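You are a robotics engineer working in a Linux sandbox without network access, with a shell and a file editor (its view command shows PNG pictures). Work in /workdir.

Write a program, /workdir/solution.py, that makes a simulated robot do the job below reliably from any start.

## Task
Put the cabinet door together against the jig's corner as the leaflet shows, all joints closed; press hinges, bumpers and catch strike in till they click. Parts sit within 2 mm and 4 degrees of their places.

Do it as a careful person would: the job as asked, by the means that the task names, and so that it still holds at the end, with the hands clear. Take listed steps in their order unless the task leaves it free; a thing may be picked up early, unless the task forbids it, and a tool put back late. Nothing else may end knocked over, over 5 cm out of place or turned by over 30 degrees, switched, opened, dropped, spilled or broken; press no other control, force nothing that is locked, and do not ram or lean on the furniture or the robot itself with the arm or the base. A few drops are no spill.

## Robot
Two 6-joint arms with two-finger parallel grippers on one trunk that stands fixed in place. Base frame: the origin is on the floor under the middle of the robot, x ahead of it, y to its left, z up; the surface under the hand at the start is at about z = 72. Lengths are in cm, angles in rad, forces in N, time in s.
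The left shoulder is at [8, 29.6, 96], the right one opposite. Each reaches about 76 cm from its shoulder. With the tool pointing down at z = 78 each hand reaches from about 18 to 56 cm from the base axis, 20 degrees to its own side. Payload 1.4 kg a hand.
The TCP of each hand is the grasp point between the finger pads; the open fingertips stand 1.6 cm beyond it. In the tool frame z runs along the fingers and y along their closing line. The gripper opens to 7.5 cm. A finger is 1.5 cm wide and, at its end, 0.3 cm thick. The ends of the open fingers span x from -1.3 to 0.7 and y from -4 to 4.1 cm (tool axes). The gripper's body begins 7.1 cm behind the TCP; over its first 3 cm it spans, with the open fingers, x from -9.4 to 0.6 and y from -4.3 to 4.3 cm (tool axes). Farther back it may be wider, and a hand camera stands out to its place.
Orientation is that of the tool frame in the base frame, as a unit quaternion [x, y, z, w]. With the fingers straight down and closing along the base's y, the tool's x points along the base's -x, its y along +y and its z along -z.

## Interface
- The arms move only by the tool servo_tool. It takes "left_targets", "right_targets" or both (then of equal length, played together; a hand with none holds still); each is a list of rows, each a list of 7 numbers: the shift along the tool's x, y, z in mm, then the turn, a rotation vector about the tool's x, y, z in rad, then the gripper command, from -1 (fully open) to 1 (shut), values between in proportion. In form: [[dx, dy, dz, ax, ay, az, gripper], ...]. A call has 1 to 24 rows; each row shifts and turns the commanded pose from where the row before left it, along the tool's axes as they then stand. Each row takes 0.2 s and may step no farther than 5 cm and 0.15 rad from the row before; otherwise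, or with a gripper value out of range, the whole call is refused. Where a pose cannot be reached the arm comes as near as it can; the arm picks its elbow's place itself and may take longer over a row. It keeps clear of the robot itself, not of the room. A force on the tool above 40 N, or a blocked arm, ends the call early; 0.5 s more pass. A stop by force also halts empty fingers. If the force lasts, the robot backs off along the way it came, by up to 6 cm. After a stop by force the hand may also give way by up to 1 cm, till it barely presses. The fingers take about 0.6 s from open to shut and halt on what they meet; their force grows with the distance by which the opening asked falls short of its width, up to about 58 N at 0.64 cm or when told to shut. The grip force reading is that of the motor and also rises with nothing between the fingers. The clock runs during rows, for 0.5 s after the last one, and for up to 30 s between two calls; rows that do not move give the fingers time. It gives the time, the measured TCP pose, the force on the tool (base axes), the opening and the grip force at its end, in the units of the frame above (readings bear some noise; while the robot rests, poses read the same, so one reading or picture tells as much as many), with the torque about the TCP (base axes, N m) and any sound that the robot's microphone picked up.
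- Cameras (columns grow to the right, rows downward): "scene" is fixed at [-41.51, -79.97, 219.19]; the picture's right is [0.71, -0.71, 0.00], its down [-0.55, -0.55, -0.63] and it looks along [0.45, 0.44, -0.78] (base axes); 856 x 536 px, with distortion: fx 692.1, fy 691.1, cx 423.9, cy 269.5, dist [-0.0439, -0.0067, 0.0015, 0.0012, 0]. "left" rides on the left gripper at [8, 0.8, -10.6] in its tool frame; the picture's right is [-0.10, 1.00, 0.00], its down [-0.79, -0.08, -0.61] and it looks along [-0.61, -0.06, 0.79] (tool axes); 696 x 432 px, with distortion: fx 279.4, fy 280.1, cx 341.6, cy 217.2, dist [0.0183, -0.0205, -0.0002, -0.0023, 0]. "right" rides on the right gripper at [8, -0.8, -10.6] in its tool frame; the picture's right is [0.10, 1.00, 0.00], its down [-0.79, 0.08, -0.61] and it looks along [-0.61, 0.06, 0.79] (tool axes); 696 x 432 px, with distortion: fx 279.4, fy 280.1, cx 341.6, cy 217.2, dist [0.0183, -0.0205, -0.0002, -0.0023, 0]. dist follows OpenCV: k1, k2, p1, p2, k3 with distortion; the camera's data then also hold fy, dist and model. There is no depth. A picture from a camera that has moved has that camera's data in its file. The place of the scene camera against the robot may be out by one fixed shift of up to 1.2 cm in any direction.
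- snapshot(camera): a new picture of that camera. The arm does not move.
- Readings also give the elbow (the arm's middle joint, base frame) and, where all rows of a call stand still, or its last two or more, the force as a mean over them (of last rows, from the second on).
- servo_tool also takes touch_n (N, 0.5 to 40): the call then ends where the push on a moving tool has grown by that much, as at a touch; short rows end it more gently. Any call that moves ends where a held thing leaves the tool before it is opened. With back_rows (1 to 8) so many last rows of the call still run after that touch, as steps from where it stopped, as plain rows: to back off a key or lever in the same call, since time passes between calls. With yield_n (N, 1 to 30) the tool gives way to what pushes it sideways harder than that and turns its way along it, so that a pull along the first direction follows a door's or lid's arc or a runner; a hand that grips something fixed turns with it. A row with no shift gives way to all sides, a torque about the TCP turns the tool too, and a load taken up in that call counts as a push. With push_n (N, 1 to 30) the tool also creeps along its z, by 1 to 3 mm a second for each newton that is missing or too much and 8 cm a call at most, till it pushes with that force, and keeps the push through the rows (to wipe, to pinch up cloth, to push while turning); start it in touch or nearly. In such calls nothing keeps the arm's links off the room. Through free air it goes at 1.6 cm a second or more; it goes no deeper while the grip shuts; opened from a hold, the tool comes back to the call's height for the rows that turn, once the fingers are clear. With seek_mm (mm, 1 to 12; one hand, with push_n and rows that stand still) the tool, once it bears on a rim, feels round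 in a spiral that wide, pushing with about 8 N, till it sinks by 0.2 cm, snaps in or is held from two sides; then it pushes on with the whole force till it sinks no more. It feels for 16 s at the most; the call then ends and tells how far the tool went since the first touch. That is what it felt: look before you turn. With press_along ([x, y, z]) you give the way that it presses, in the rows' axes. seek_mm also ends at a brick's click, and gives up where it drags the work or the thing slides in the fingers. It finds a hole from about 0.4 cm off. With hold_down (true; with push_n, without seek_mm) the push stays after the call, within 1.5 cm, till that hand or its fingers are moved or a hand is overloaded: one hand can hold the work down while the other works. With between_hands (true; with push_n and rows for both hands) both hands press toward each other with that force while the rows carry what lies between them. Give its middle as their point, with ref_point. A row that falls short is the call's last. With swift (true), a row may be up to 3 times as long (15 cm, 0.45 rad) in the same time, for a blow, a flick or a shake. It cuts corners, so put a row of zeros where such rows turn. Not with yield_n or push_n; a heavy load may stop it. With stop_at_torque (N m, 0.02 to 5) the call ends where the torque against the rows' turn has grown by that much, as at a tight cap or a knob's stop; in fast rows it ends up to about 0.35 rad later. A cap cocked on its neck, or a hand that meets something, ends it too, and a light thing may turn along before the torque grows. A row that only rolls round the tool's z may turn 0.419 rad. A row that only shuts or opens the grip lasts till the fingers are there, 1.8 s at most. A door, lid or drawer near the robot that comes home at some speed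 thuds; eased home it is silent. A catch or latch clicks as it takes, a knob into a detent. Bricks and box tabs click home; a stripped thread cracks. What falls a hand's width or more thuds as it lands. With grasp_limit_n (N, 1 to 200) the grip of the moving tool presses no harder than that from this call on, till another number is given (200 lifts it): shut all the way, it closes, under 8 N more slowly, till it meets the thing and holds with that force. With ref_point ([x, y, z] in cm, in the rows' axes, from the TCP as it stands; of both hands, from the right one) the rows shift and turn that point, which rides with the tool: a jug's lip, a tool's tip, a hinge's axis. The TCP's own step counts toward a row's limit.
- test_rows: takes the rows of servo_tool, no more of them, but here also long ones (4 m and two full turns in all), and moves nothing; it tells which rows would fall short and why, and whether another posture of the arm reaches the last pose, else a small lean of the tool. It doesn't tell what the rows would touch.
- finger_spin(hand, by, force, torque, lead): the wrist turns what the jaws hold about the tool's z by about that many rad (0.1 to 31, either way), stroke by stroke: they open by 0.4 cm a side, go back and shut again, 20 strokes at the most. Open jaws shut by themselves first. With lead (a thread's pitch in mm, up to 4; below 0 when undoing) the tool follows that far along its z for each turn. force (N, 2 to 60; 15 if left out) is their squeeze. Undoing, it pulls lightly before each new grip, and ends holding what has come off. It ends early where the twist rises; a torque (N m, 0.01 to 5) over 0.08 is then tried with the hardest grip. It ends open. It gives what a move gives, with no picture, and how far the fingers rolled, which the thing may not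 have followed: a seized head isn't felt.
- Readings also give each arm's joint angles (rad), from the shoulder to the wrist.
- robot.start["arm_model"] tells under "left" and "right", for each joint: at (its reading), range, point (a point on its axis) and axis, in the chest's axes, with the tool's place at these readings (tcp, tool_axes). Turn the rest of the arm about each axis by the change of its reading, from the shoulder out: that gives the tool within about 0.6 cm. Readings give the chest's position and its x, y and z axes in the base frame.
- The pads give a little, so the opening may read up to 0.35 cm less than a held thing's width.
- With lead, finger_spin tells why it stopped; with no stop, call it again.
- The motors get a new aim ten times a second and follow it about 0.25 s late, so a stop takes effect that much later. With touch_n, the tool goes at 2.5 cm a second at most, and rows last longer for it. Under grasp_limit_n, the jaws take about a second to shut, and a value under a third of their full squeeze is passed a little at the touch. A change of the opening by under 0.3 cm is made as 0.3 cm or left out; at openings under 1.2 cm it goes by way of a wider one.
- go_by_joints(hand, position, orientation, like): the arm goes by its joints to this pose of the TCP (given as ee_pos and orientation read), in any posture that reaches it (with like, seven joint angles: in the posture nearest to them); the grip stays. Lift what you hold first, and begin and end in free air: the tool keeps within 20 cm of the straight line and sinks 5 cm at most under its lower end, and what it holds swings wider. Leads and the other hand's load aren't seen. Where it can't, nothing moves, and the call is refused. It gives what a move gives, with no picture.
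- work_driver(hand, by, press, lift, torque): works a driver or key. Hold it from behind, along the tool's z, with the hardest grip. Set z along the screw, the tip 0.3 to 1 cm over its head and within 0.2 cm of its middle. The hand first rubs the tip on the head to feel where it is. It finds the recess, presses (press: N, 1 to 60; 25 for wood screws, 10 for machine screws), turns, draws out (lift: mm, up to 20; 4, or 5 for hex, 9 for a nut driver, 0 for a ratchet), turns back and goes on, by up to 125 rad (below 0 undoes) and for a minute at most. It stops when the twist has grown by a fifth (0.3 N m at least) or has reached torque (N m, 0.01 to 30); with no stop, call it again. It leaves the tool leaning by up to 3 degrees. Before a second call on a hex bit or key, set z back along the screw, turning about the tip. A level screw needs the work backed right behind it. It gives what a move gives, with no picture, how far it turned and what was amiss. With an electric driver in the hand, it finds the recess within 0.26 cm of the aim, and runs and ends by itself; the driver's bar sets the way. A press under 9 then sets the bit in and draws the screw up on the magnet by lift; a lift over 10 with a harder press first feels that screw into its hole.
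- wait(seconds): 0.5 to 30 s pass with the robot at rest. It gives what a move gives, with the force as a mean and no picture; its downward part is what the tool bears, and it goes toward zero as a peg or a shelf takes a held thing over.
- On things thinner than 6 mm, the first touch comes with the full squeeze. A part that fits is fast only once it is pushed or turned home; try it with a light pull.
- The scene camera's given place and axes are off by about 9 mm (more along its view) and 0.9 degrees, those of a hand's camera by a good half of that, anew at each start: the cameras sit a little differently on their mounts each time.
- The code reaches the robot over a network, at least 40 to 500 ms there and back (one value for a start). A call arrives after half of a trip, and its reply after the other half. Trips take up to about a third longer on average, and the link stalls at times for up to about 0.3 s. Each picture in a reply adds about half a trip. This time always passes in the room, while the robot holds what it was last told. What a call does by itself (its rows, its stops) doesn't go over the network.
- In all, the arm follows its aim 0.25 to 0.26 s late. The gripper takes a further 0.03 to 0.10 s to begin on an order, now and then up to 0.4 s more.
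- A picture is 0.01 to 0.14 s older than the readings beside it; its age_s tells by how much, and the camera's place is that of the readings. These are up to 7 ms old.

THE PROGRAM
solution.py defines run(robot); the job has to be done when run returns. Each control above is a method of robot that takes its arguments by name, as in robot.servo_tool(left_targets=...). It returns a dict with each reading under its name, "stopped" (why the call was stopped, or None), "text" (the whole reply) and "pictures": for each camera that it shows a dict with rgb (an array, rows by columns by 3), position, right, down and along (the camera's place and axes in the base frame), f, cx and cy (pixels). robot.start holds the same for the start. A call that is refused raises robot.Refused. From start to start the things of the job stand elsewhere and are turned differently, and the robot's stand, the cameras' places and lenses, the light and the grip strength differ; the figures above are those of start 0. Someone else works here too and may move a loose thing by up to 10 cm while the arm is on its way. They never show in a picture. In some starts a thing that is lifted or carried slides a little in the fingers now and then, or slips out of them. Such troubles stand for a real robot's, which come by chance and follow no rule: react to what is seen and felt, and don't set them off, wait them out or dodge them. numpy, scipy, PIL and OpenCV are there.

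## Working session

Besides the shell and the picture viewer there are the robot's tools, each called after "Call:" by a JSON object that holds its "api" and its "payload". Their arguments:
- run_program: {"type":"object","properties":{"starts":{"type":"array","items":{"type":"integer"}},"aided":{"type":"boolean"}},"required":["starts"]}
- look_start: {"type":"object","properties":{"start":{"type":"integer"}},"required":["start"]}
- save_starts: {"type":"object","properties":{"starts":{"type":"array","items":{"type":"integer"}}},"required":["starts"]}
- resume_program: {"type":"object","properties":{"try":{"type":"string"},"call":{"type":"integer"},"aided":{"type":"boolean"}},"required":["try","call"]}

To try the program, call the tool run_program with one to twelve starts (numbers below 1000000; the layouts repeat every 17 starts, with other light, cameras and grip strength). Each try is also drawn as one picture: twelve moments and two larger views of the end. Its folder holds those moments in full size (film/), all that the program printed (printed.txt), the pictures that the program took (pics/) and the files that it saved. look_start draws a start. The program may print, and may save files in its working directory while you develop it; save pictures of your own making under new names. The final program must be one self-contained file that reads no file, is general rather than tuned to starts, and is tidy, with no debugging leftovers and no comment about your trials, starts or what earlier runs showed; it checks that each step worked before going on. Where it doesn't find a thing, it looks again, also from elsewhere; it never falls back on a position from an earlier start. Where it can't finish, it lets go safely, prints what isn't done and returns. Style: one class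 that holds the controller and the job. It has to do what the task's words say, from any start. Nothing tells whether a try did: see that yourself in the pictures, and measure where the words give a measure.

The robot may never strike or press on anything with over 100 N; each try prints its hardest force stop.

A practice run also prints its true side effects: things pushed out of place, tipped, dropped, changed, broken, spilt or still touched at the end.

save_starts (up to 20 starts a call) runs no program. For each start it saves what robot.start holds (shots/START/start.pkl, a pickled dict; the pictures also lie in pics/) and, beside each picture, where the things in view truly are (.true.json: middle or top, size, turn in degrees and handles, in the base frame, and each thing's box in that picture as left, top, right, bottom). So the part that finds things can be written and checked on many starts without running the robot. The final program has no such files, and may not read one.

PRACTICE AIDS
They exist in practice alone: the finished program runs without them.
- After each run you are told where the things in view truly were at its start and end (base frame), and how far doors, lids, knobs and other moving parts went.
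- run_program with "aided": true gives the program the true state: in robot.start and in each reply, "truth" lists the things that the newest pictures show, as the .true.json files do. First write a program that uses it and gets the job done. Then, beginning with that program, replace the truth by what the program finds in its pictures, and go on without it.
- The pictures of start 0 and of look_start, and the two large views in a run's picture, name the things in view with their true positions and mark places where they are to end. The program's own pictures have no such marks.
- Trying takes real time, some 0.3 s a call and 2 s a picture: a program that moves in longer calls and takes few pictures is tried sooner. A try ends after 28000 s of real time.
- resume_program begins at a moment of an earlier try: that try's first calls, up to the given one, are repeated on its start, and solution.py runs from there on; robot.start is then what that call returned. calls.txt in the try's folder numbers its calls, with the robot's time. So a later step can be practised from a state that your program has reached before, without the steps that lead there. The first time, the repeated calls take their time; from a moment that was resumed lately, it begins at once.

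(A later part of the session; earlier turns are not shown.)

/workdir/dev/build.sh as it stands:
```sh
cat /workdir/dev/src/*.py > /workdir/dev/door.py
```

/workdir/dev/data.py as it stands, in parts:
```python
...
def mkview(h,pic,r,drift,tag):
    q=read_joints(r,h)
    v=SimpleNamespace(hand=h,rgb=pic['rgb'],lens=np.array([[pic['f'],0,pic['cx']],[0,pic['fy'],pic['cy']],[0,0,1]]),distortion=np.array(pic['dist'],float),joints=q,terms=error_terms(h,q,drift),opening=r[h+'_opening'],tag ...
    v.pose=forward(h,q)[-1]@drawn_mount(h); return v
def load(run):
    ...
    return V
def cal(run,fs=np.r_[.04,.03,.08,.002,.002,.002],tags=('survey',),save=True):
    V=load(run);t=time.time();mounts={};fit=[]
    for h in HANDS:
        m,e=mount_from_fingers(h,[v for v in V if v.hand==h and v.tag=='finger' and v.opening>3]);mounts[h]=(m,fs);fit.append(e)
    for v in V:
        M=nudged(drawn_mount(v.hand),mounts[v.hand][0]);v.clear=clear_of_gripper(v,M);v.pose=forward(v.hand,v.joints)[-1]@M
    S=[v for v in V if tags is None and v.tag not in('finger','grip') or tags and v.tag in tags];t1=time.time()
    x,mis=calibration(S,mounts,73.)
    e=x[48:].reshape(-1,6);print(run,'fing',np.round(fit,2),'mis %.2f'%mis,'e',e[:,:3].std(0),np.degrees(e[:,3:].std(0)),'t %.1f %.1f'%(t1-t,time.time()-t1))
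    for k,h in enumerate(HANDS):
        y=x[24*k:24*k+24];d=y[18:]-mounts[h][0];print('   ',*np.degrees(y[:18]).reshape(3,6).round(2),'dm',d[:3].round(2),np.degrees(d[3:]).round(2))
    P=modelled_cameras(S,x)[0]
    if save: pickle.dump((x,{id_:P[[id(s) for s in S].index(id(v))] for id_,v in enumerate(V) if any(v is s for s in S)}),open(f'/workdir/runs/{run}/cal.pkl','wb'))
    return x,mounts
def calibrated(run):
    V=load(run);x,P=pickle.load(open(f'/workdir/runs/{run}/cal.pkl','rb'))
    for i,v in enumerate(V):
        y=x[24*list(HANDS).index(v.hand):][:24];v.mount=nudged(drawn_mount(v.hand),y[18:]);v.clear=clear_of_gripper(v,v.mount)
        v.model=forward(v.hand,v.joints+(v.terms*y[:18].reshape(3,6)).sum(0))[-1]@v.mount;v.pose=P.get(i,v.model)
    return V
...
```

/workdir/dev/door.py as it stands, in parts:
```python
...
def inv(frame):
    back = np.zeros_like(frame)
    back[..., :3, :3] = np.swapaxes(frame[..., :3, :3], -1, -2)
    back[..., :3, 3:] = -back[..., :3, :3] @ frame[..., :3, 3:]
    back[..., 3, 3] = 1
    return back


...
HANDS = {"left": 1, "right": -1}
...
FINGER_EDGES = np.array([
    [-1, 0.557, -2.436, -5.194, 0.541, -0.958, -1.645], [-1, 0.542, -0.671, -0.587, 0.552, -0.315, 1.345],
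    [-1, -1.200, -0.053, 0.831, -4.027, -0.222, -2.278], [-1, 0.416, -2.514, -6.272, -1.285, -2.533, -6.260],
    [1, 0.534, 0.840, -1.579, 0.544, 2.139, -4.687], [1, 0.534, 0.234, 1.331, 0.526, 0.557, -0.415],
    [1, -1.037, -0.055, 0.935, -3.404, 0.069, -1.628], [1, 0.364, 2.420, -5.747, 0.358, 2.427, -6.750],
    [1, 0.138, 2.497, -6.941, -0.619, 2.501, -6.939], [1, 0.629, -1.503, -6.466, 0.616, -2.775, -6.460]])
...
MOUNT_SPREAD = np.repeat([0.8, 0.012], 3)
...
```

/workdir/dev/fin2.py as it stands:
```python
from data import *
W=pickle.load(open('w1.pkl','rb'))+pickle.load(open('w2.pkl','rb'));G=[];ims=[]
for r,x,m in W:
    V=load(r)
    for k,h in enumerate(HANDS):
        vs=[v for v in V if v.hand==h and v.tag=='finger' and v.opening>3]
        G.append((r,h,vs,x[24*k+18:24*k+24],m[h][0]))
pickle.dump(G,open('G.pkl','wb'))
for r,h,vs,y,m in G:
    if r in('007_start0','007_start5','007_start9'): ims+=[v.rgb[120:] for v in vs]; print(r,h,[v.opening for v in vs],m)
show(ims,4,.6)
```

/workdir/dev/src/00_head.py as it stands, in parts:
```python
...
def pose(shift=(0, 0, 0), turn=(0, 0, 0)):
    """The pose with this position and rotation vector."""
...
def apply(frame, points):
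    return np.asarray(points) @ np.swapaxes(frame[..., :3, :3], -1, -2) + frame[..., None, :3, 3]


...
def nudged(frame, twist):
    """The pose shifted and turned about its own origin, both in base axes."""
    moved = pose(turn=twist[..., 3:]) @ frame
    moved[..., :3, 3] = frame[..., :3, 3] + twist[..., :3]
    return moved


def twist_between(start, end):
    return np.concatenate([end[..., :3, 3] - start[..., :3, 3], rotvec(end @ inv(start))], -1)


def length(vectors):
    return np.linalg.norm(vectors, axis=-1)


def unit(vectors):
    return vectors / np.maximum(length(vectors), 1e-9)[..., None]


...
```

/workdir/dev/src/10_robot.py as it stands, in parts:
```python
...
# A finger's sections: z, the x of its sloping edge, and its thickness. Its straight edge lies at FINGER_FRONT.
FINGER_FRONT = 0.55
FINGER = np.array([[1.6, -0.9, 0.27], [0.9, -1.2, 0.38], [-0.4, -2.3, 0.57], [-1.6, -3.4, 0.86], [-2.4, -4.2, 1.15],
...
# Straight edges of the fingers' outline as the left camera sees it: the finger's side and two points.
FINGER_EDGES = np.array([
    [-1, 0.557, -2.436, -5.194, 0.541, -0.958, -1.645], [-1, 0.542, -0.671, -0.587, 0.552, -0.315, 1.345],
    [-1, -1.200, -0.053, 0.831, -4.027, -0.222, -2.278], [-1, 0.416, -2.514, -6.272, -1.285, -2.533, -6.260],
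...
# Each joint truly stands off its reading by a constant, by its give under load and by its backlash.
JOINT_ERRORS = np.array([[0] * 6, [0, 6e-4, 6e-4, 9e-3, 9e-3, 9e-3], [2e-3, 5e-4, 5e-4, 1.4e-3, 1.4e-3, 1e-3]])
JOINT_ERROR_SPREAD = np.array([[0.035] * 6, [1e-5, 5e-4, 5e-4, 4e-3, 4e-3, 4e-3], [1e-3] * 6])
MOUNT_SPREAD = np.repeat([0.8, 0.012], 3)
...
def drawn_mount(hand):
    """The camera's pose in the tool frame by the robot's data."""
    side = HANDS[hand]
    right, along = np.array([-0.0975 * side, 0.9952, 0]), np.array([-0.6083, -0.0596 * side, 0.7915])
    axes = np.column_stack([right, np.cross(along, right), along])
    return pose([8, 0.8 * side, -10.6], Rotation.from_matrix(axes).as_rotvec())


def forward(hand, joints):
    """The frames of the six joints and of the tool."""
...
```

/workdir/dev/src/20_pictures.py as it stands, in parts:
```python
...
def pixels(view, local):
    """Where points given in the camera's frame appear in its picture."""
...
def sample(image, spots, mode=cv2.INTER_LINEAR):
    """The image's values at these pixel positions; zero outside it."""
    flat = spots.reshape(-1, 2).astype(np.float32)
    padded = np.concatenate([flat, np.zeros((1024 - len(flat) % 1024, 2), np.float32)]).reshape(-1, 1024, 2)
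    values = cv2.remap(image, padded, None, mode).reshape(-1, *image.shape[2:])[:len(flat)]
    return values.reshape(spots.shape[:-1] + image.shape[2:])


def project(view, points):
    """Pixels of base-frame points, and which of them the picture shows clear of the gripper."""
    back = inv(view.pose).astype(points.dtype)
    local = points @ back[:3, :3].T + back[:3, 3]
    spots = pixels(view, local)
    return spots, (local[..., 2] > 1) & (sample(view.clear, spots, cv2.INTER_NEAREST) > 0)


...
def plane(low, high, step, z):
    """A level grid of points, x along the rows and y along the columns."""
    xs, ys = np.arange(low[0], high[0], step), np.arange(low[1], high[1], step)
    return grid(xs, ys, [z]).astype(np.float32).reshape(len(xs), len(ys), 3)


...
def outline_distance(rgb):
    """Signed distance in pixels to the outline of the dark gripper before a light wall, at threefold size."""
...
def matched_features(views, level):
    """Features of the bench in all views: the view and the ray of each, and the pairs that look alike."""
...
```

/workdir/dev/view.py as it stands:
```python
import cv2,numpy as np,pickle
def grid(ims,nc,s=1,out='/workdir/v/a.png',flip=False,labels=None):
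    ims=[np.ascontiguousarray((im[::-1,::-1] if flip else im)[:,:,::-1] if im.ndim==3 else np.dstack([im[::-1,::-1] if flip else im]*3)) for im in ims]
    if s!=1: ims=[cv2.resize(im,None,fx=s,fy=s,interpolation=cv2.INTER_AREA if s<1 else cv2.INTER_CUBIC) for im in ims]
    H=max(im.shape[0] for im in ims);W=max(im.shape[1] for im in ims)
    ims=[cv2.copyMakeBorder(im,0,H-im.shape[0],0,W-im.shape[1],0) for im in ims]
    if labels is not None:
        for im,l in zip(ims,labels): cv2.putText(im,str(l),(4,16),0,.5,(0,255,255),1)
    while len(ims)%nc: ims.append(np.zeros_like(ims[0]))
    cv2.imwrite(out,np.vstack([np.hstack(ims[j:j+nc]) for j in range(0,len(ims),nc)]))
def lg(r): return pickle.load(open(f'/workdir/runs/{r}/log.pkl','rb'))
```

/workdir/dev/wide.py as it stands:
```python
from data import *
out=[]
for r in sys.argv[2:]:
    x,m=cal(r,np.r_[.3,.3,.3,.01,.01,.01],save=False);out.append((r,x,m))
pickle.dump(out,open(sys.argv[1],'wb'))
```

View /workdir/v/a.png

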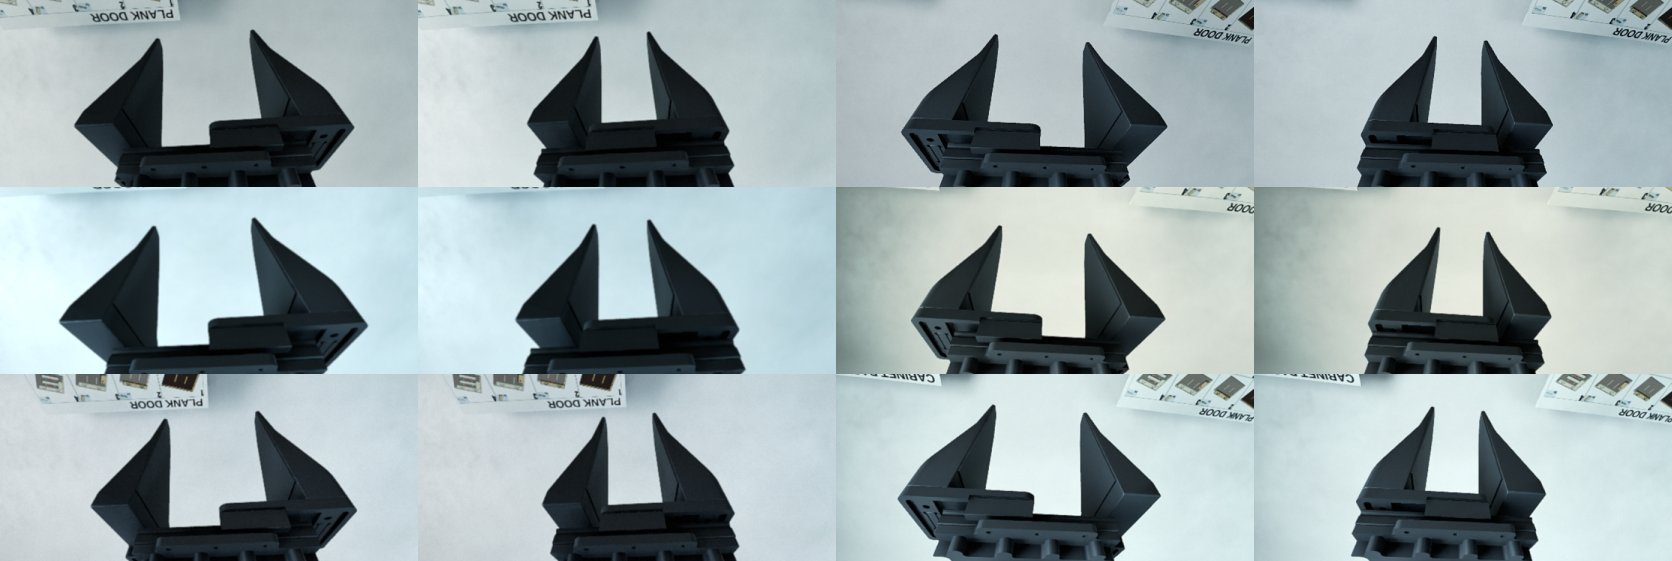

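```bash
cd /workdir/dev; cat > fin3.py <<'E'
from data import *
G=pickle.load(open('G.pkl','rb'));n=len(G)
maps=[[outline_distance(v.rgb) for v in g[2]] for g in G]
E0=FINGER_EDGES[:,1:].reshape(-1,2,3);side=FINGER_EDGES[:,:1];ax=unit(E0[:,1]-E0[:,0]);al=np.linspace(0,1,7)[:,None,None]
def res(k,E,y,sh):
    r,h,vs,yb,_=G[k];M=nudged(drawn_mount(h),y[:6]*MOUNT_SPREAD);back=inv(M);out=[]
    for v,D in zip(vs,maps[k]):
        P=(E[:,0]*(1-al)+E[:,1]*al+side*v.opening/2*Y).reshape(-1,3)*[1,HANDS[h],1]
        out.append((ndimage.map_coordinates(D,((pixels(v,apply(back,P))+sh)*3+1).T[::-1],order=1,mode='nearest')-y[6])/.4)
    d=y[:6]*MOUNT_SPREAD-yb; d[:3]-=np.cross([0,0,d[5]],M[:3,3]+[4.4,0,0])
    return np.concatenate(out+[d/[.05,.04,.06,.0015,.0015,1],y[:6],[y[6]/.3]])
E=E0.copy();Yv=np.array([np.r_[g[4]/MOUNT_SPREAD,0] for g in G]);sh=np.zeros(2)
for it in range(6):
    N=62+7*n;H=np.zeros((N,N));b=np.zeros(N);cost=0
    for k in range(n):
        z=np.r_[E.ravel(),sh,Yv[k]];f=lambda z:res(k,z[:60].reshape(-1,2,3),z[62:],z[60:62]);r=f(z)
        J=optimize.approx_fprime(z,f,np.r_[[.01]*60,.2,.2,[.01]*7]);w=1/(1+(r/1.5)**2);w[-13:]=1;ix=np.r_[:62,62+7*k:69+7*k]
        H[np.ix_(ix,ix)]+=J.T@(J*w[:,None]);b[ix]-=J.T@(w*r);cost+=(w*r*r).sum()
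    P=np.eye(60)/.5**2
    for s in range(10):
        for e in range(2): i=6*s+3*e;P[i:i+3,i:i+3]+=np.outer(ax[s],ax[s])/.02**2
    H[:60,:60]+=P;b[:60]-=P@(E-E0).ravel();H[60:62,60:62]+=np.eye(2)*float(sys.argv[1]);b[60:62]-=sh*float(sys.argv[1])
    d=np.linalg.solve(H,b);E+=d[:60].reshape(-1,2,3);sh+=d[60:62];Yv+=d[62:].reshape(n,7);print(cost,sh)
D=np.array([res(k,E,Yv[k],sh)[-13:-8]*[.05,.04,.06,.086,.086] for k in range(n)])
for s in(0,1):print(D[s::2].mean(0),D[s::2].std(0),'mean mount',Yv[s::2].mean(0))
print('bias',Yv[:,6].round(2));print([round(float(res(k,E,Yv[k],sh)[:140].std()*.4),2) for k in range(n)])
print(np.c_[side,E.reshape(-1,6)].round(3).tolist())
E
python fin3.py 1e6; python fin3.py 1
```

```text
873.7210463102778 [-0.  0.]
720.5741428122423 [-0.  0.]
709.3547370396522 [-0.  0.]
706.5121940482992 [-0.  0.]
705.6548164912996 [-0.  0.]
705.2903503567752 [-0.  0.]
[-0.006 -0.065  0.021 -0.042  0.039] [0.032 0.043 0.059 0.044 0.023] mean mount [-0.228  0.038 -0.028 -0.007 -0.363 -0.009  0.022]
[-0.006 -0.047  0.011 -0.048 -0.03 ] [0.043 0.021 0.071 0.041 0.034] mean mount [ 0.017  0.036 -0.17  -0.175 -0.451 -0.155 -0.045]
bias [ 0.06 -0.16  0.06 -0.04 -0.11 -0.12 -0.   -0.13 -0.1  -0.03  0.22 -0.05  0.    0.11  0.12 -0.16 -0.08  0.1   0.08  0.06  0.08 -0.02 -0.08 -0.08 -0.03  0.04  0.08 -0.14]
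[0.16, 0.16, 0.14, 0.14, 0.15, 0.17, 0.16, 0.18, 0.14, 0.14, 0.16, 0.18, 0.16, 0.17, 0.16, 0.19, 0.16, 0.14, 0.18, 0.15, 0.23, 0.2, 0.19, 0.15, 0.16, 0.15, 0.23, 0.18]
[[-1.0, 0.599, -2.38, -5.221, 0.603, -0.879, -1.671], [-1.0, 0.578, -0.615, -0.597, 0.58, -0.265, 1.333], [-1.0, -1.174, 0.007, 0.772, -3.967, -0.159, -2.332], [-1.0, 0.417, -2.468, -6.272, -1.281, -2.469, -6.272], [1.0, 0.562, 0.878, -1.567, 0.566, 2.177, -4.665], [1.0, 0.546, 0.292, 1.339, 0.548, 0.606, -0.407], [1.0, -1.031, -0.003, 0.95, -3.359, 0.112, -1.652], [1.0, 0.386, 2.469, -5.739, 0.384, 2.472, -6.734], [1.0, 0.155, 2.537, -6.952, -0.583, 2.544, -6.948], [1.0, 0.63, -1.478, -6.458, 0.609, -2.726, -6.445]]
873.7210463102778 [-0.452  0.091]
645.7559384420108 [-0.483  0.274]
635.315872194893 [-0.485  0.35 ]
633.000204411477 [-0.485  0.37 ]
632.014588208019 [-0.485  0.413]
631.85158948128 [-0.484  0.453]
[-0.007 -0.078  0.019  0.004  0.029] [0.032 0.043 0.059 0.045 0.023] mean mount [-0.231  0.04  -0.03   0.059 -0.378  0.093  0.021]
[-0.017 -0.062  0.008 -0.005 -0.028] [0.043 0.021 0.071 0.043 0.033] mean mount [ 0.006  0.043 -0.173 -0.113 -0.448 -0.012 -0.02 ]
bias [ 0.06 -0.14  0.06 -0.01 -0.1  -0.09 -0.   -0.11 -0.1  -0.01  0.21 -0.02  0.    0.13  0.11 -0.13 -0.08  0.13  0.08  0.08  0.08  0.   -0.08 -0.05 -0.04  0.06  0.09 -0.11]
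[0.14, 0.14, 0.12, 0.12, 0.14, 0.14, 0.14, 0.17, 0.13, 0.12, 0.13, 0.16, 0.13, 0.14, 0.15, 0.16, 0.13, 0.12, 0.18, 0.13, 0.22, 0.19, 0.16, 0.13, 0.14, 0.13, 0.21, 0.16]
[[-1.0, 0.61, -2.374, -5.219, 0.61, -0.883, -1.667], [-1.0, 0.583, -0.619, -0.595, 0.59, -0.268, 1.335], [-1.0, -1.178, 0.006, 0.781, -3.962, -0.156, -2.326], [-1.0, 0.422, -2.468, -6.267, -1.277, -2.467, -6.267], [1.0, 0.575, 0.88, -1.565, 0.574, 2.179, -4.662], [1.0, 0.557, 0.298, 1.338, 0.561, 0.608, -0.407], [1.0, -1.023, -0.002, 0.947, -3.351, 0.114, -1.645], [1.0, 0.39, 2.471, -5.748, 0.39, 2.473, -6.727], [1.0, 0.153, 2.539, -6.947, -0.582, 2.546, -6.942], [1.0, 0.635, -1.479, -6.453, 0.618, -2.726, -6.443]]
```

```bash
cd /workdir/dev; sed -i "s/0,pic\['cx'\]\],\[0,pic\['fy'\],pic\['cy'\]\]/0,pic['cx']-.5],[0,pic['fy'],pic['cy']-.5]/" data.py
(python wide.py w1.pkl 007_start{0,1,2,3,4,5} 005_start14 > w1.txt &  python wide.py w2.pkl 007_start{6,7,8,9,10,11} 005_start26 > w2.txt; wait); python fin2.py >/dev/null; python fin3.py 1e6 | tail -6
```

```text
558.8479925006593 [-0.  0.]
[-0.007 -0.033  0.012 -0.006  0.029] [0.036 0.043 0.056 0.046 0.029] mean mount [-0.213  0.034 -0.007  0.027 -0.293  0.111  0.019]
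[-0.012 -0.02   0.011 -0.021 -0.029] [0.03  0.017 0.085 0.043 0.041] mean mount [ 0.024  0.049 -0.151 -0.082 -0.352 -0.017 -0.021]
bias [ 0.06 -0.14  0.06 -0.01 -0.1  -0.09 -0.01 -0.11 -0.1  -0.01  0.21 -0.03 -0.    0.14  0.11 -0.14 -0.08  0.13  0.07  0.08  0.09  0.01 -0.09 -0.06 -0.04  0.06  0.09 -0.11]
[0.14, 0.14, 0.12, 0.12, 0.14, 0.15, 0.14, 0.17, 0.13, 0.12, 0.13, 0.16, 0.13, 0.13, 0.15, 0.16, 0.13, 0.12, 0.17, 0.13, 0.22, 0.2, 0.17, 0.13, 0.14, 0.13, 0.21, 0.16]
[[-1.0, 0.609, -2.38, -5.216, 0.603, -0.888, -1.665], [-1.0, 0.575, -0.625, -0.594, 0.578, -0.273, 1.335], [-1.0, -1.188, 0.0, 0.785, -3.973, -0.163, -2.32], [-1.0, 0.421, -2.475, -6.256, -1.277, -2.474, -6.257], [1.0, 0.568, 0.874, -1.566, 0.57, 2.175, -4.661], [1.0, 0.547, 0.292, 1.336, 0.554, 0.602, -0.407], [1.0, -1.033, -0.007, 0.949, -3.364, 0.107, -1.641], [1.0, 0.387, 2.465, -5.747, 0.389, 2.466, -6.721], [1.0, 0.153, 2.531, -6.939, -0.582, 2.537, -6.935], [1.0, 0.628, -1.481, -6.44, 0.611, -2.73, -6.43]]
```

```bash
cd /workdir/dev; python - <<'E'
import re
s=open('src/10_robot.py').read()
E=[[-1.0, 0.609, -2.38, -5.216, 0.603, -0.888, -1.665], [-1.0, 0.575, -0.625, -0.594, 0.578, -0.273, 1.335], [-1.0, -1.188, 0.0, 0.785, -3.973, -0.163, -2.32], [-1.0, 0.421, -2.475, -6.256, -1.277, -2.474, -6.257], [1.0, 0.568, 0.874, -1.566, 0.57, 2.175, -4.661], [1.0, 0.547, 0.292, 1.336, 0.554, 0.602, -0.407], [1.0, -1.033, -0.007, 0.949, -3.364, 0.107, -1.641], [1.0, 0.387, 2.465, -5.747, 0.389, 2.466, -6.721], [1.0, 0.153, 2.531, -6.939, -0.582, 2.537, -6.935], [1.0, 0.628, -1.481, -6.44, 0.611, -2.73, -6.43]]
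f=lambda e:'['+', '.join([str(int(e[0]))]+['%.3f'%v for v in e[1:]])+']'
t='FINGER_EDGES = np.array([\n'+',\n'.join('    '+f(E[i])+', '+f(E[i+1]) for i in range(0,10,2))+'])\n'
s=re.sub(r'FINGER_EDGES = np.array\(\[\n.*?\]\]\)\n',t,s,flags=re.S)
s=s.replace("[0, 6e-4, 6e-4, 9e-3, 9e-3, 9e-3], [2e-3, 5e-4, 5e-4, 1.4e-3, 1.4e-3, 1e-3]","[0, 5e-4, 7e-4, 8e-3, 11e-3, 9e-3], [24e-4, 5e-4, 5e-4, 10e-4, 15e-4, 5e-4]").replace("[1e-5, 5e-4, 5e-4, 4e-3, 4e-3, 4e-3], [1e-3] * 6","[1e-5, 3e-4, 3e-4, 3e-3, 3e-3, 3e-3], [6e-4] * 6")
s=s.replace("FINGER_FRONT = 0.55","FINGER_FRONT = 0.57")
open('src/10_robot.py','w').write(s)
s=open('data.py').read().replace("np.r_[.04,.03,.08,.002,.002,.002]","np.r_[.03,.03,.04,.001,.001,.002]");open('data.py','w').write(s)
E
sh build.sh; cat > t1.py <<'E'
from data import *
r=sys.argv[1]
x0,_=cal(r);V0=calibrated(r);x1,_=cal(r,tags=None);V1=calibrated(r)
for a,b in zip(V0,V1):
    if a.tag in('finger','grip'):continue
    t=twist_between(a.model@inv(a.mount),b.pose@inv(b.mount))
    if a.tag!='survey':print(a.hand[0],a.tag,t[:3].round(2),np.degrees(t[3:]).round(2))
E
(python t1.py 006_start16 >o1.txt & python t1.py 006_start1 > o2.txt; wait); cat o1.txt o2.txt
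```

```text
006_start16 fing [0.12 0.15] mis 0.25 e [0.022 0.012 0.019] [0.015 0.034 0.034] t 1.0 6.1
    [-0.38  0.28  0.23  0.6  -2.24  0.41] [0.   0.03 0.04 0.48 0.6  0.52] [0.16 0.03 0.03 0.05 0.07 0.04] dm [-0.02 -0.01 -0.01] [-0.01 -0.04  0.04]
    [-1.47  1.07 -0.5   2.69 -2.07  2.32] [0.   0.02 0.05 0.3  0.69 0.52] [0.09 0.03 0.03 0.1  0.05 0.03] dm [0.01 0.01 0.05] [ 0.02 -0.01 -0.02]
006_start16 fing [0.12 0.15] mis 0.30 e [0.019 0.023 0.018] [0.02  0.024 0.028] t 1.1 17.4
    [-0.54  0.5   0.13  0.39 -2.25  0.42] [0.   0.03 0.05 0.46 0.71 0.52] [0.16 0.03 0.03 0.04 0.07 0.05] dm [-0.01 -0.02 -0.05] [-0.02 -0.03  0.06]
    [-1.6   1.55 -0.79  2.61 -2.05  2.36] [ 0.   -0.    0.06  0.3   1.01  0.52] [0.07 0.03 0.03 0.09 0.02 0.02] dm [ 0.06  0.01 -0.03] [-0.02  0.01 -0.03]
r hinge [ 0.05 -0.04 -0.1 ] [ 0.04 -0.09 -0.21]
r hinge [ 0.12 -0.06 -0.05] [ 0.03 -0.07 -0.14]
r hinge [ 0.15 -0.21 -0.08] [-0.08 -0.05 -0.23]
r hinge [ 0.1  -0.1  -0.03] [-0.05 -0.09 -0.12]
r hinge [ 0.1  -0.13 -0.07] [-0.02 -0.09 -0.18]
r bumper [ 0.1  -0.09 -0.09] [-0.01 -0.05 -0.13]
r bumper [ 0.09 -0.11 -0.06] [ 0.01  0.03 -0.18]
r bumper [ 0.06 -0.14 -0.08] [-0.06  0.06 -0.15]
r strike [ 0.14 -0.03 -0.05] [ 0.05 -0.14 -0.16]
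r strike [ 0.15 -0.01 -0.05] [ 0.06 -0.06 -0.13]
r block [ 0.16 -0.18 -0.02] [ 0.01 -0.13 -0.26]
r block [ 0.1  -0.11 -0.03] [-0.01 -0.09 -0.16]
r plank [ 0.1   0.04 -0.05] [-0.    0.07 -0.09]
r plank [ 0.18 -0.09 -0.08] [-0.07  0.04 -0.24]
l rail [-0.03  0.16 -0.19] [-0.01 -0.01  0.18]
l rail [-0.03  0.15 -0.19] [-0.03 -0.02  0.15]
l rail [-0.03  0.16 -0.22] [0.01 0.03 0.18]
l stileend [ 0.03  0.1  -0.02] [ 0.04 -0.04  0.17]
l stileend [ 0.02  0.11 -0.04] [ 0.03 -0.03  0.17]
l cup [-0.05  0.11 -0.22] [-0.05  0.05  0.16]
l cup [-0.    0.13 -0.17] [0.04 0.02 0.18]
l corner [ 0.06  0.09 -0.15] [-0.06 -0.02  0.14]
l corner [ 0.07  0.11 -0.14] [-0.05 -0.02  0.18]
l corner [ 0.05  0.12 -0.11] [ 0.   -0.02  0.18]
l fenceend [ 0.08  0.03 -0.01] [-0.05 -0.04  0.15]
l fenceend [ 0.09  0.05 -0.02] [-0.01 -0.06  0.18]
006_start1 fing [0.17 0.13] mis 0.27 e [0.018 0.02  0.014] [0.017 0.024 0.038] t 1.2 7.1
    [ 1.24  0.52  0.11 -2.3   2.24 -0.09] [0.   0.05 0.04 0.32 0.65 0.52] [0.1  0.03 0.03 0.05 0.06 0.07] dm [ 0.03  0.   -0.02] [ 0.07 -0.04 -0.  ]
    [-1.47  1.46 -0.86  1.34 -1.6   5.05] [0.   0.01 0.05 0.42 0.66 0.52] [0.1  0.03 0.03 0.1  0.07 0.05] dm [ 0.03 -0.    0.02] [0.04 0.03 0.01]
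006_start1 fing [0.17 0.13] mis 0.29 e [0.015 0.026 0.013] [0.02  0.024 0.044] t 1.2 8.6
    [ 1.21  0.49  0.14 -2.28  2.24 -0.12] [0.   0.05 0.04 0.31 0.65 0.52] [0.1  0.03 0.03 0.05 0.07 0.07] dm [ 0.02  0.   -0.02] [ 0.07 -0.04 -0.01]
    [-1.3   1.49 -0.94  1.37 -1.47  5.21] [0.   0.01 0.05 0.42 0.71 0.52] [0.1  0.03 0.03 0.12 0.09 0.05] dm [ 0.03 -0.01  0.04] [-0.    0.05  0.04]
r hingeup [-0.    0.1   0.02] [ 0.01 -0.04 -0.04]
r hingeup [-0.02  0.12  0.01] [-0.09  0.04 -0.01]
r hingeup [-0.04  0.06 -0.  ] [-0.17  0.08  0.01]
r hingeup [0.01 0.09 0.03] [-0.02 -0.07 -0.09]
r hinge [0.05 0.05 0.01] [-0.01  0.   -0.1 ]
r hinge [ 0.    0.15 -0.  ] [-0.09  0.15  0.03]
r hinge [0.03 0.13 0.03] [-0.02 -0.06 -0.  ]
```

```bash
cd /workdir/dev; (python data.py 007_start{0,1,2,3,4,5} > w1.txt &  python data.py 007_start{6,7,8,9,10,11} > w2.txt; wait); grep fing w1.txt w2.txt | cut -c1-120; cat > t2.py <<'E'
from data import *
ims=[]
for i in range(12):
    V=[v for v in calibrated(f'007_start{i}') if v.tag=='survey']
    P=plane([14,-56],[82,70],.25,73.0);A=[];O=[]
    for v in V:
        s,ok=project(v,P);A.append(np.where(ok[...,None],sample(v.rgb,s).astype(np.float32),np.nan))
    ims.append(np.nan_to_num(np.nanmedian(A,0)).astype(np.uint8)[::-1,::-1])
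show(ims,3,1,labels=range(12))
E
python t2.py 2>/dev/null
```

```text
w1.txt:007_start0 fing [0.15 0.18] mis 0.22 e [0.02  0.014 0.017] [0.018 0.027 0.029] t 1.3 9.6
w1.txt:007_start1 fing [0.13 0.13] mis 0.24 e [0.026 0.016 0.015] [0.022 0.037 0.033] t 1.2 8.1
w1.txt:007_start2 fing [0.13 0.16] mis 0.26 e [0.025 0.011 0.012] [0.022 0.031 0.026] t 0.9 9.1
w1.txt:007_start3 fing [0.14 0.2 ] mis 0.28 e [0.012 0.013 0.011] [0.015 0.019 0.026] t 1.1 13.2
w1.txt:007_start4 fing [0.15 0.15] mis 0.24 e [0.018 0.015 0.011] [0.021 0.016 0.019] t 1.4 10.4
w1.txt:007_start5 fing [0.19 0.17] mis 0.22 e [0.026 0.016 0.016] [0.029 0.035 0.026] t 1.2 7.8
w2.txt:007_start6 fing [0.17 0.21] mis 0.21 e [0.013 0.027 0.017] [0.028 0.02  0.03 ] t 1.1 8.3
w2.txt:007_start7 fing [0.15 0.16] mis 0.27 e [0.019 0.016 0.012] [0.027 0.028 0.032] t 1.3 10.4
w2.txt:007_start8 fing [0.16 0.14] mis 0.22 e [0.016 0.011 0.017] [0.02  0.02  0.022] t 1.1 8.2
w2.txt:007_start9 fing [0.26 0.25] mis 0.26 e [0.021 0.025 0.02 ] [0.029 0.026 0.043] t 1.0 9.2
w2.txt:007_start10 fing [0.18 0.16] mis 0.28 e [0.02  0.014 0.013] [0.02  0.031 0.026] t 1.6 10.3
w2.txt:007_start11 fing [0.14 0.15] mis 0.21 e [0.021 0.02  0.011] [0.024 0.034 0.023] t 1.2 8.0
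```

View /workdir/v/a.png

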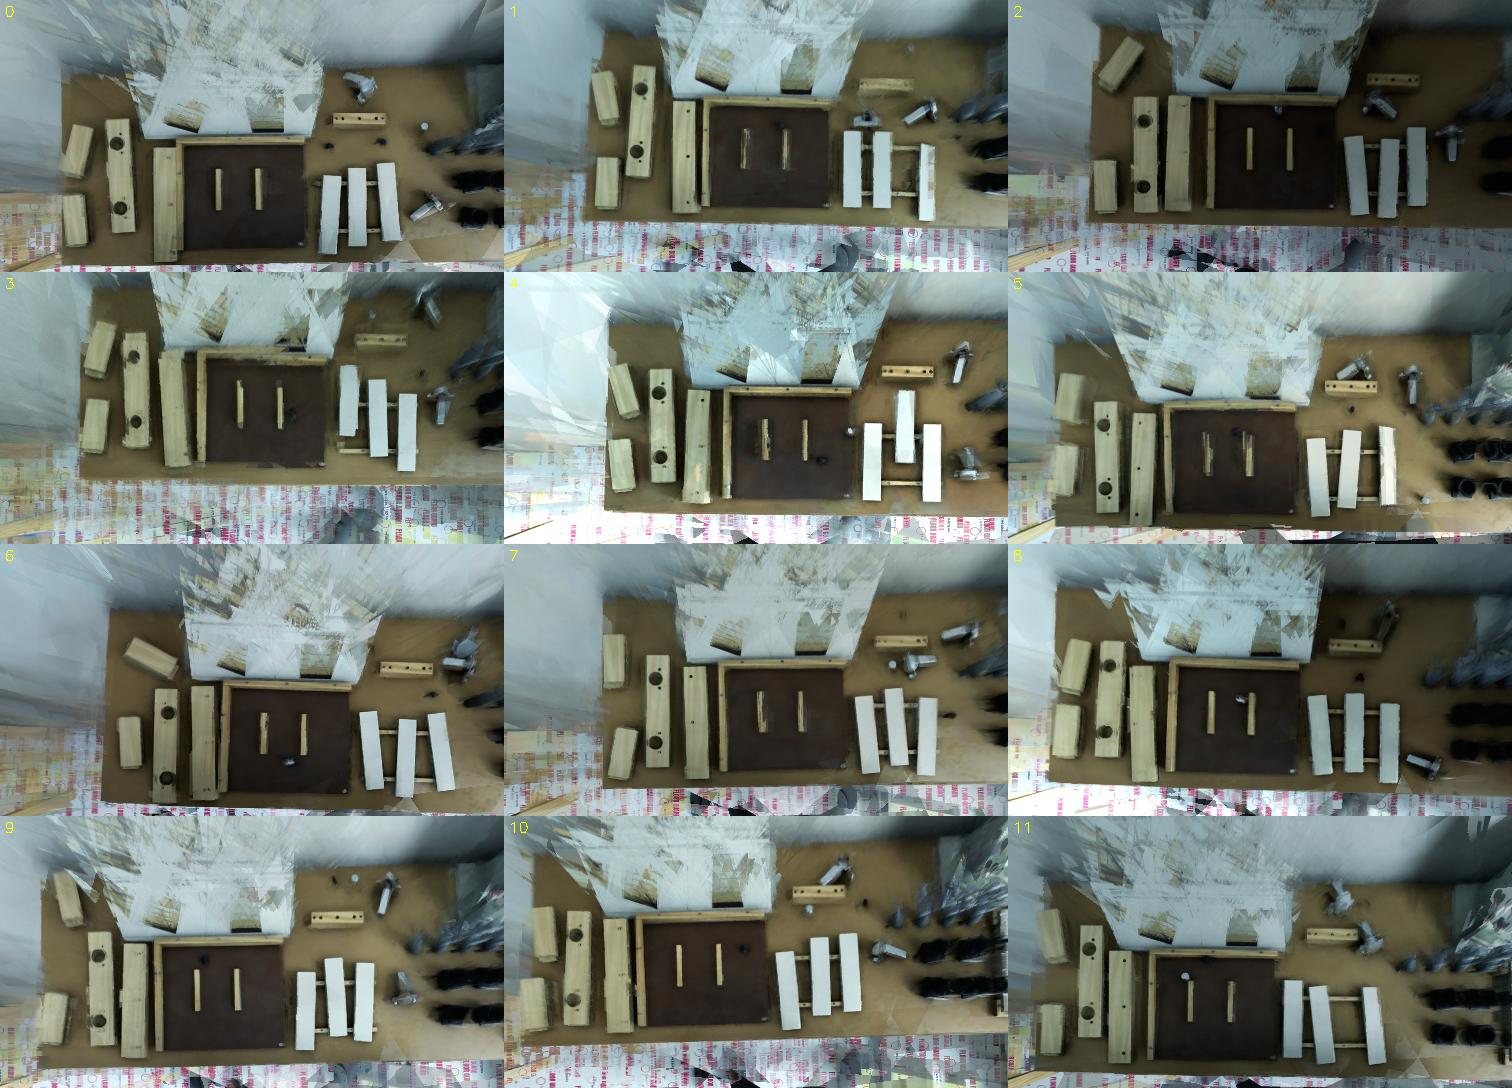

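```bash
cd /workdir/dev; cat > t3.py <<'E'
from data import *
for i in map(int,sys.argv[1:]):
    V=[v for v in calibrated(f'007_start{i}') if v.tag=='survey'];P=[v.pose for v in V]
    for v in V: v.pose=forward(v.hand,v.joints)[-1]@v.mount
    o,d,pairs=matched_features(V,73.);P=np.array(P)
    s=np.einsum('nij,nj->ni',P[o,:3,:3],d);H=P[o,:3,3]+s*((73-P[o,2,3])/s[:,2])[:,None]
    cross=o[pairs[:,0]]%2!=o[pairs[:,1]]%2;c=pairs[cross];c=np.where((o[c[:,0]]%2==0)[:,None],c,c[:,::-1]);e=H[c[:,0]]-H[c[:,1]]
    print(i,len(pairs),cross.sum(),'med',np.median(e,0) if len(e) else 0,(length(e)<1).sum(),'where',H[c[:,0]].mean(0),H[c[:,0]].std(0))
E
python t3.py 0 1 5 6 8 10 2>/dev/null
```

```text
0 1449 93 med [-0.069 -0.21   0.   ] 38 where [47.218 13.131 73.   ] [14.123 10.01   0.   ]
1 1926 246 med [0.023 0.481 0.   ] 76 where [36.562  8.692 73.   ] [17.684 11.982  0.   ]
5 1496 26 med [1.224 1.214 0.   ] 3 where [51.158  7.986 73.   ] [11.241 11.649  0.   ]
6 1498 12 med [ 1.35  -1.943  0.   ] 2 where [56.736 10.318 73.   ] [7.24  4.462 0.   ]
8 1289 92 med [-0.118  0.26   0.   ] 38 where [25.286  2.652 73.   ] [14.075 10.074  0.   ]
10 2111 371 med [0.018 0.139 0.   ] 128 where [36.695  6.664 73.   ] [17.524 11.867  0.   ]
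```

```bash
cd /workdir/dev; cat >> data.py <<'E'
def truth(i):
    th={}
    for k in (i%17,i%17+17):
      for c in ('scene','left','right'):
        for t in json.load(open(f'/workdir/shots/{k}/pics/000_{c}.true.json'))['things']:
            th[(t['name'],tuple(np.round(t['centre'])))]=t
    return [t for k,t in sorted(th.items())]
E
cat > t2.py <<'E'
from data import *
ims=[]
for i in map(int,sys.argv[1:]):
  for h in HANDS:
    V=[v for v in calibrated(f'007_start{i}') if v.tag=='survey' and v.hand==h]
    P=plane([14,-56],[82,70],.16,73.6);A=[];O=[]
    for v in V:
        s,ok=project(v,P);A.append(np.where(ok[...,None],sample(v.rgb,s).astype(np.float32),np.nan))
    im=np.nan_to_num(np.nanmedian(A,0)).astype(np.uint8)
    for t in truth(i): cv2.drawMarker(im,(int((t['centre'][1]+56)/.16),int((t['centre'][0]-14)/.16)),(255,0,0),0,12)
    ims.append(im[::-1,::-1])
show(ims,2,1)
E
python t2.py 10 8 5 2>/dev/null
```

```text
(no output)
```

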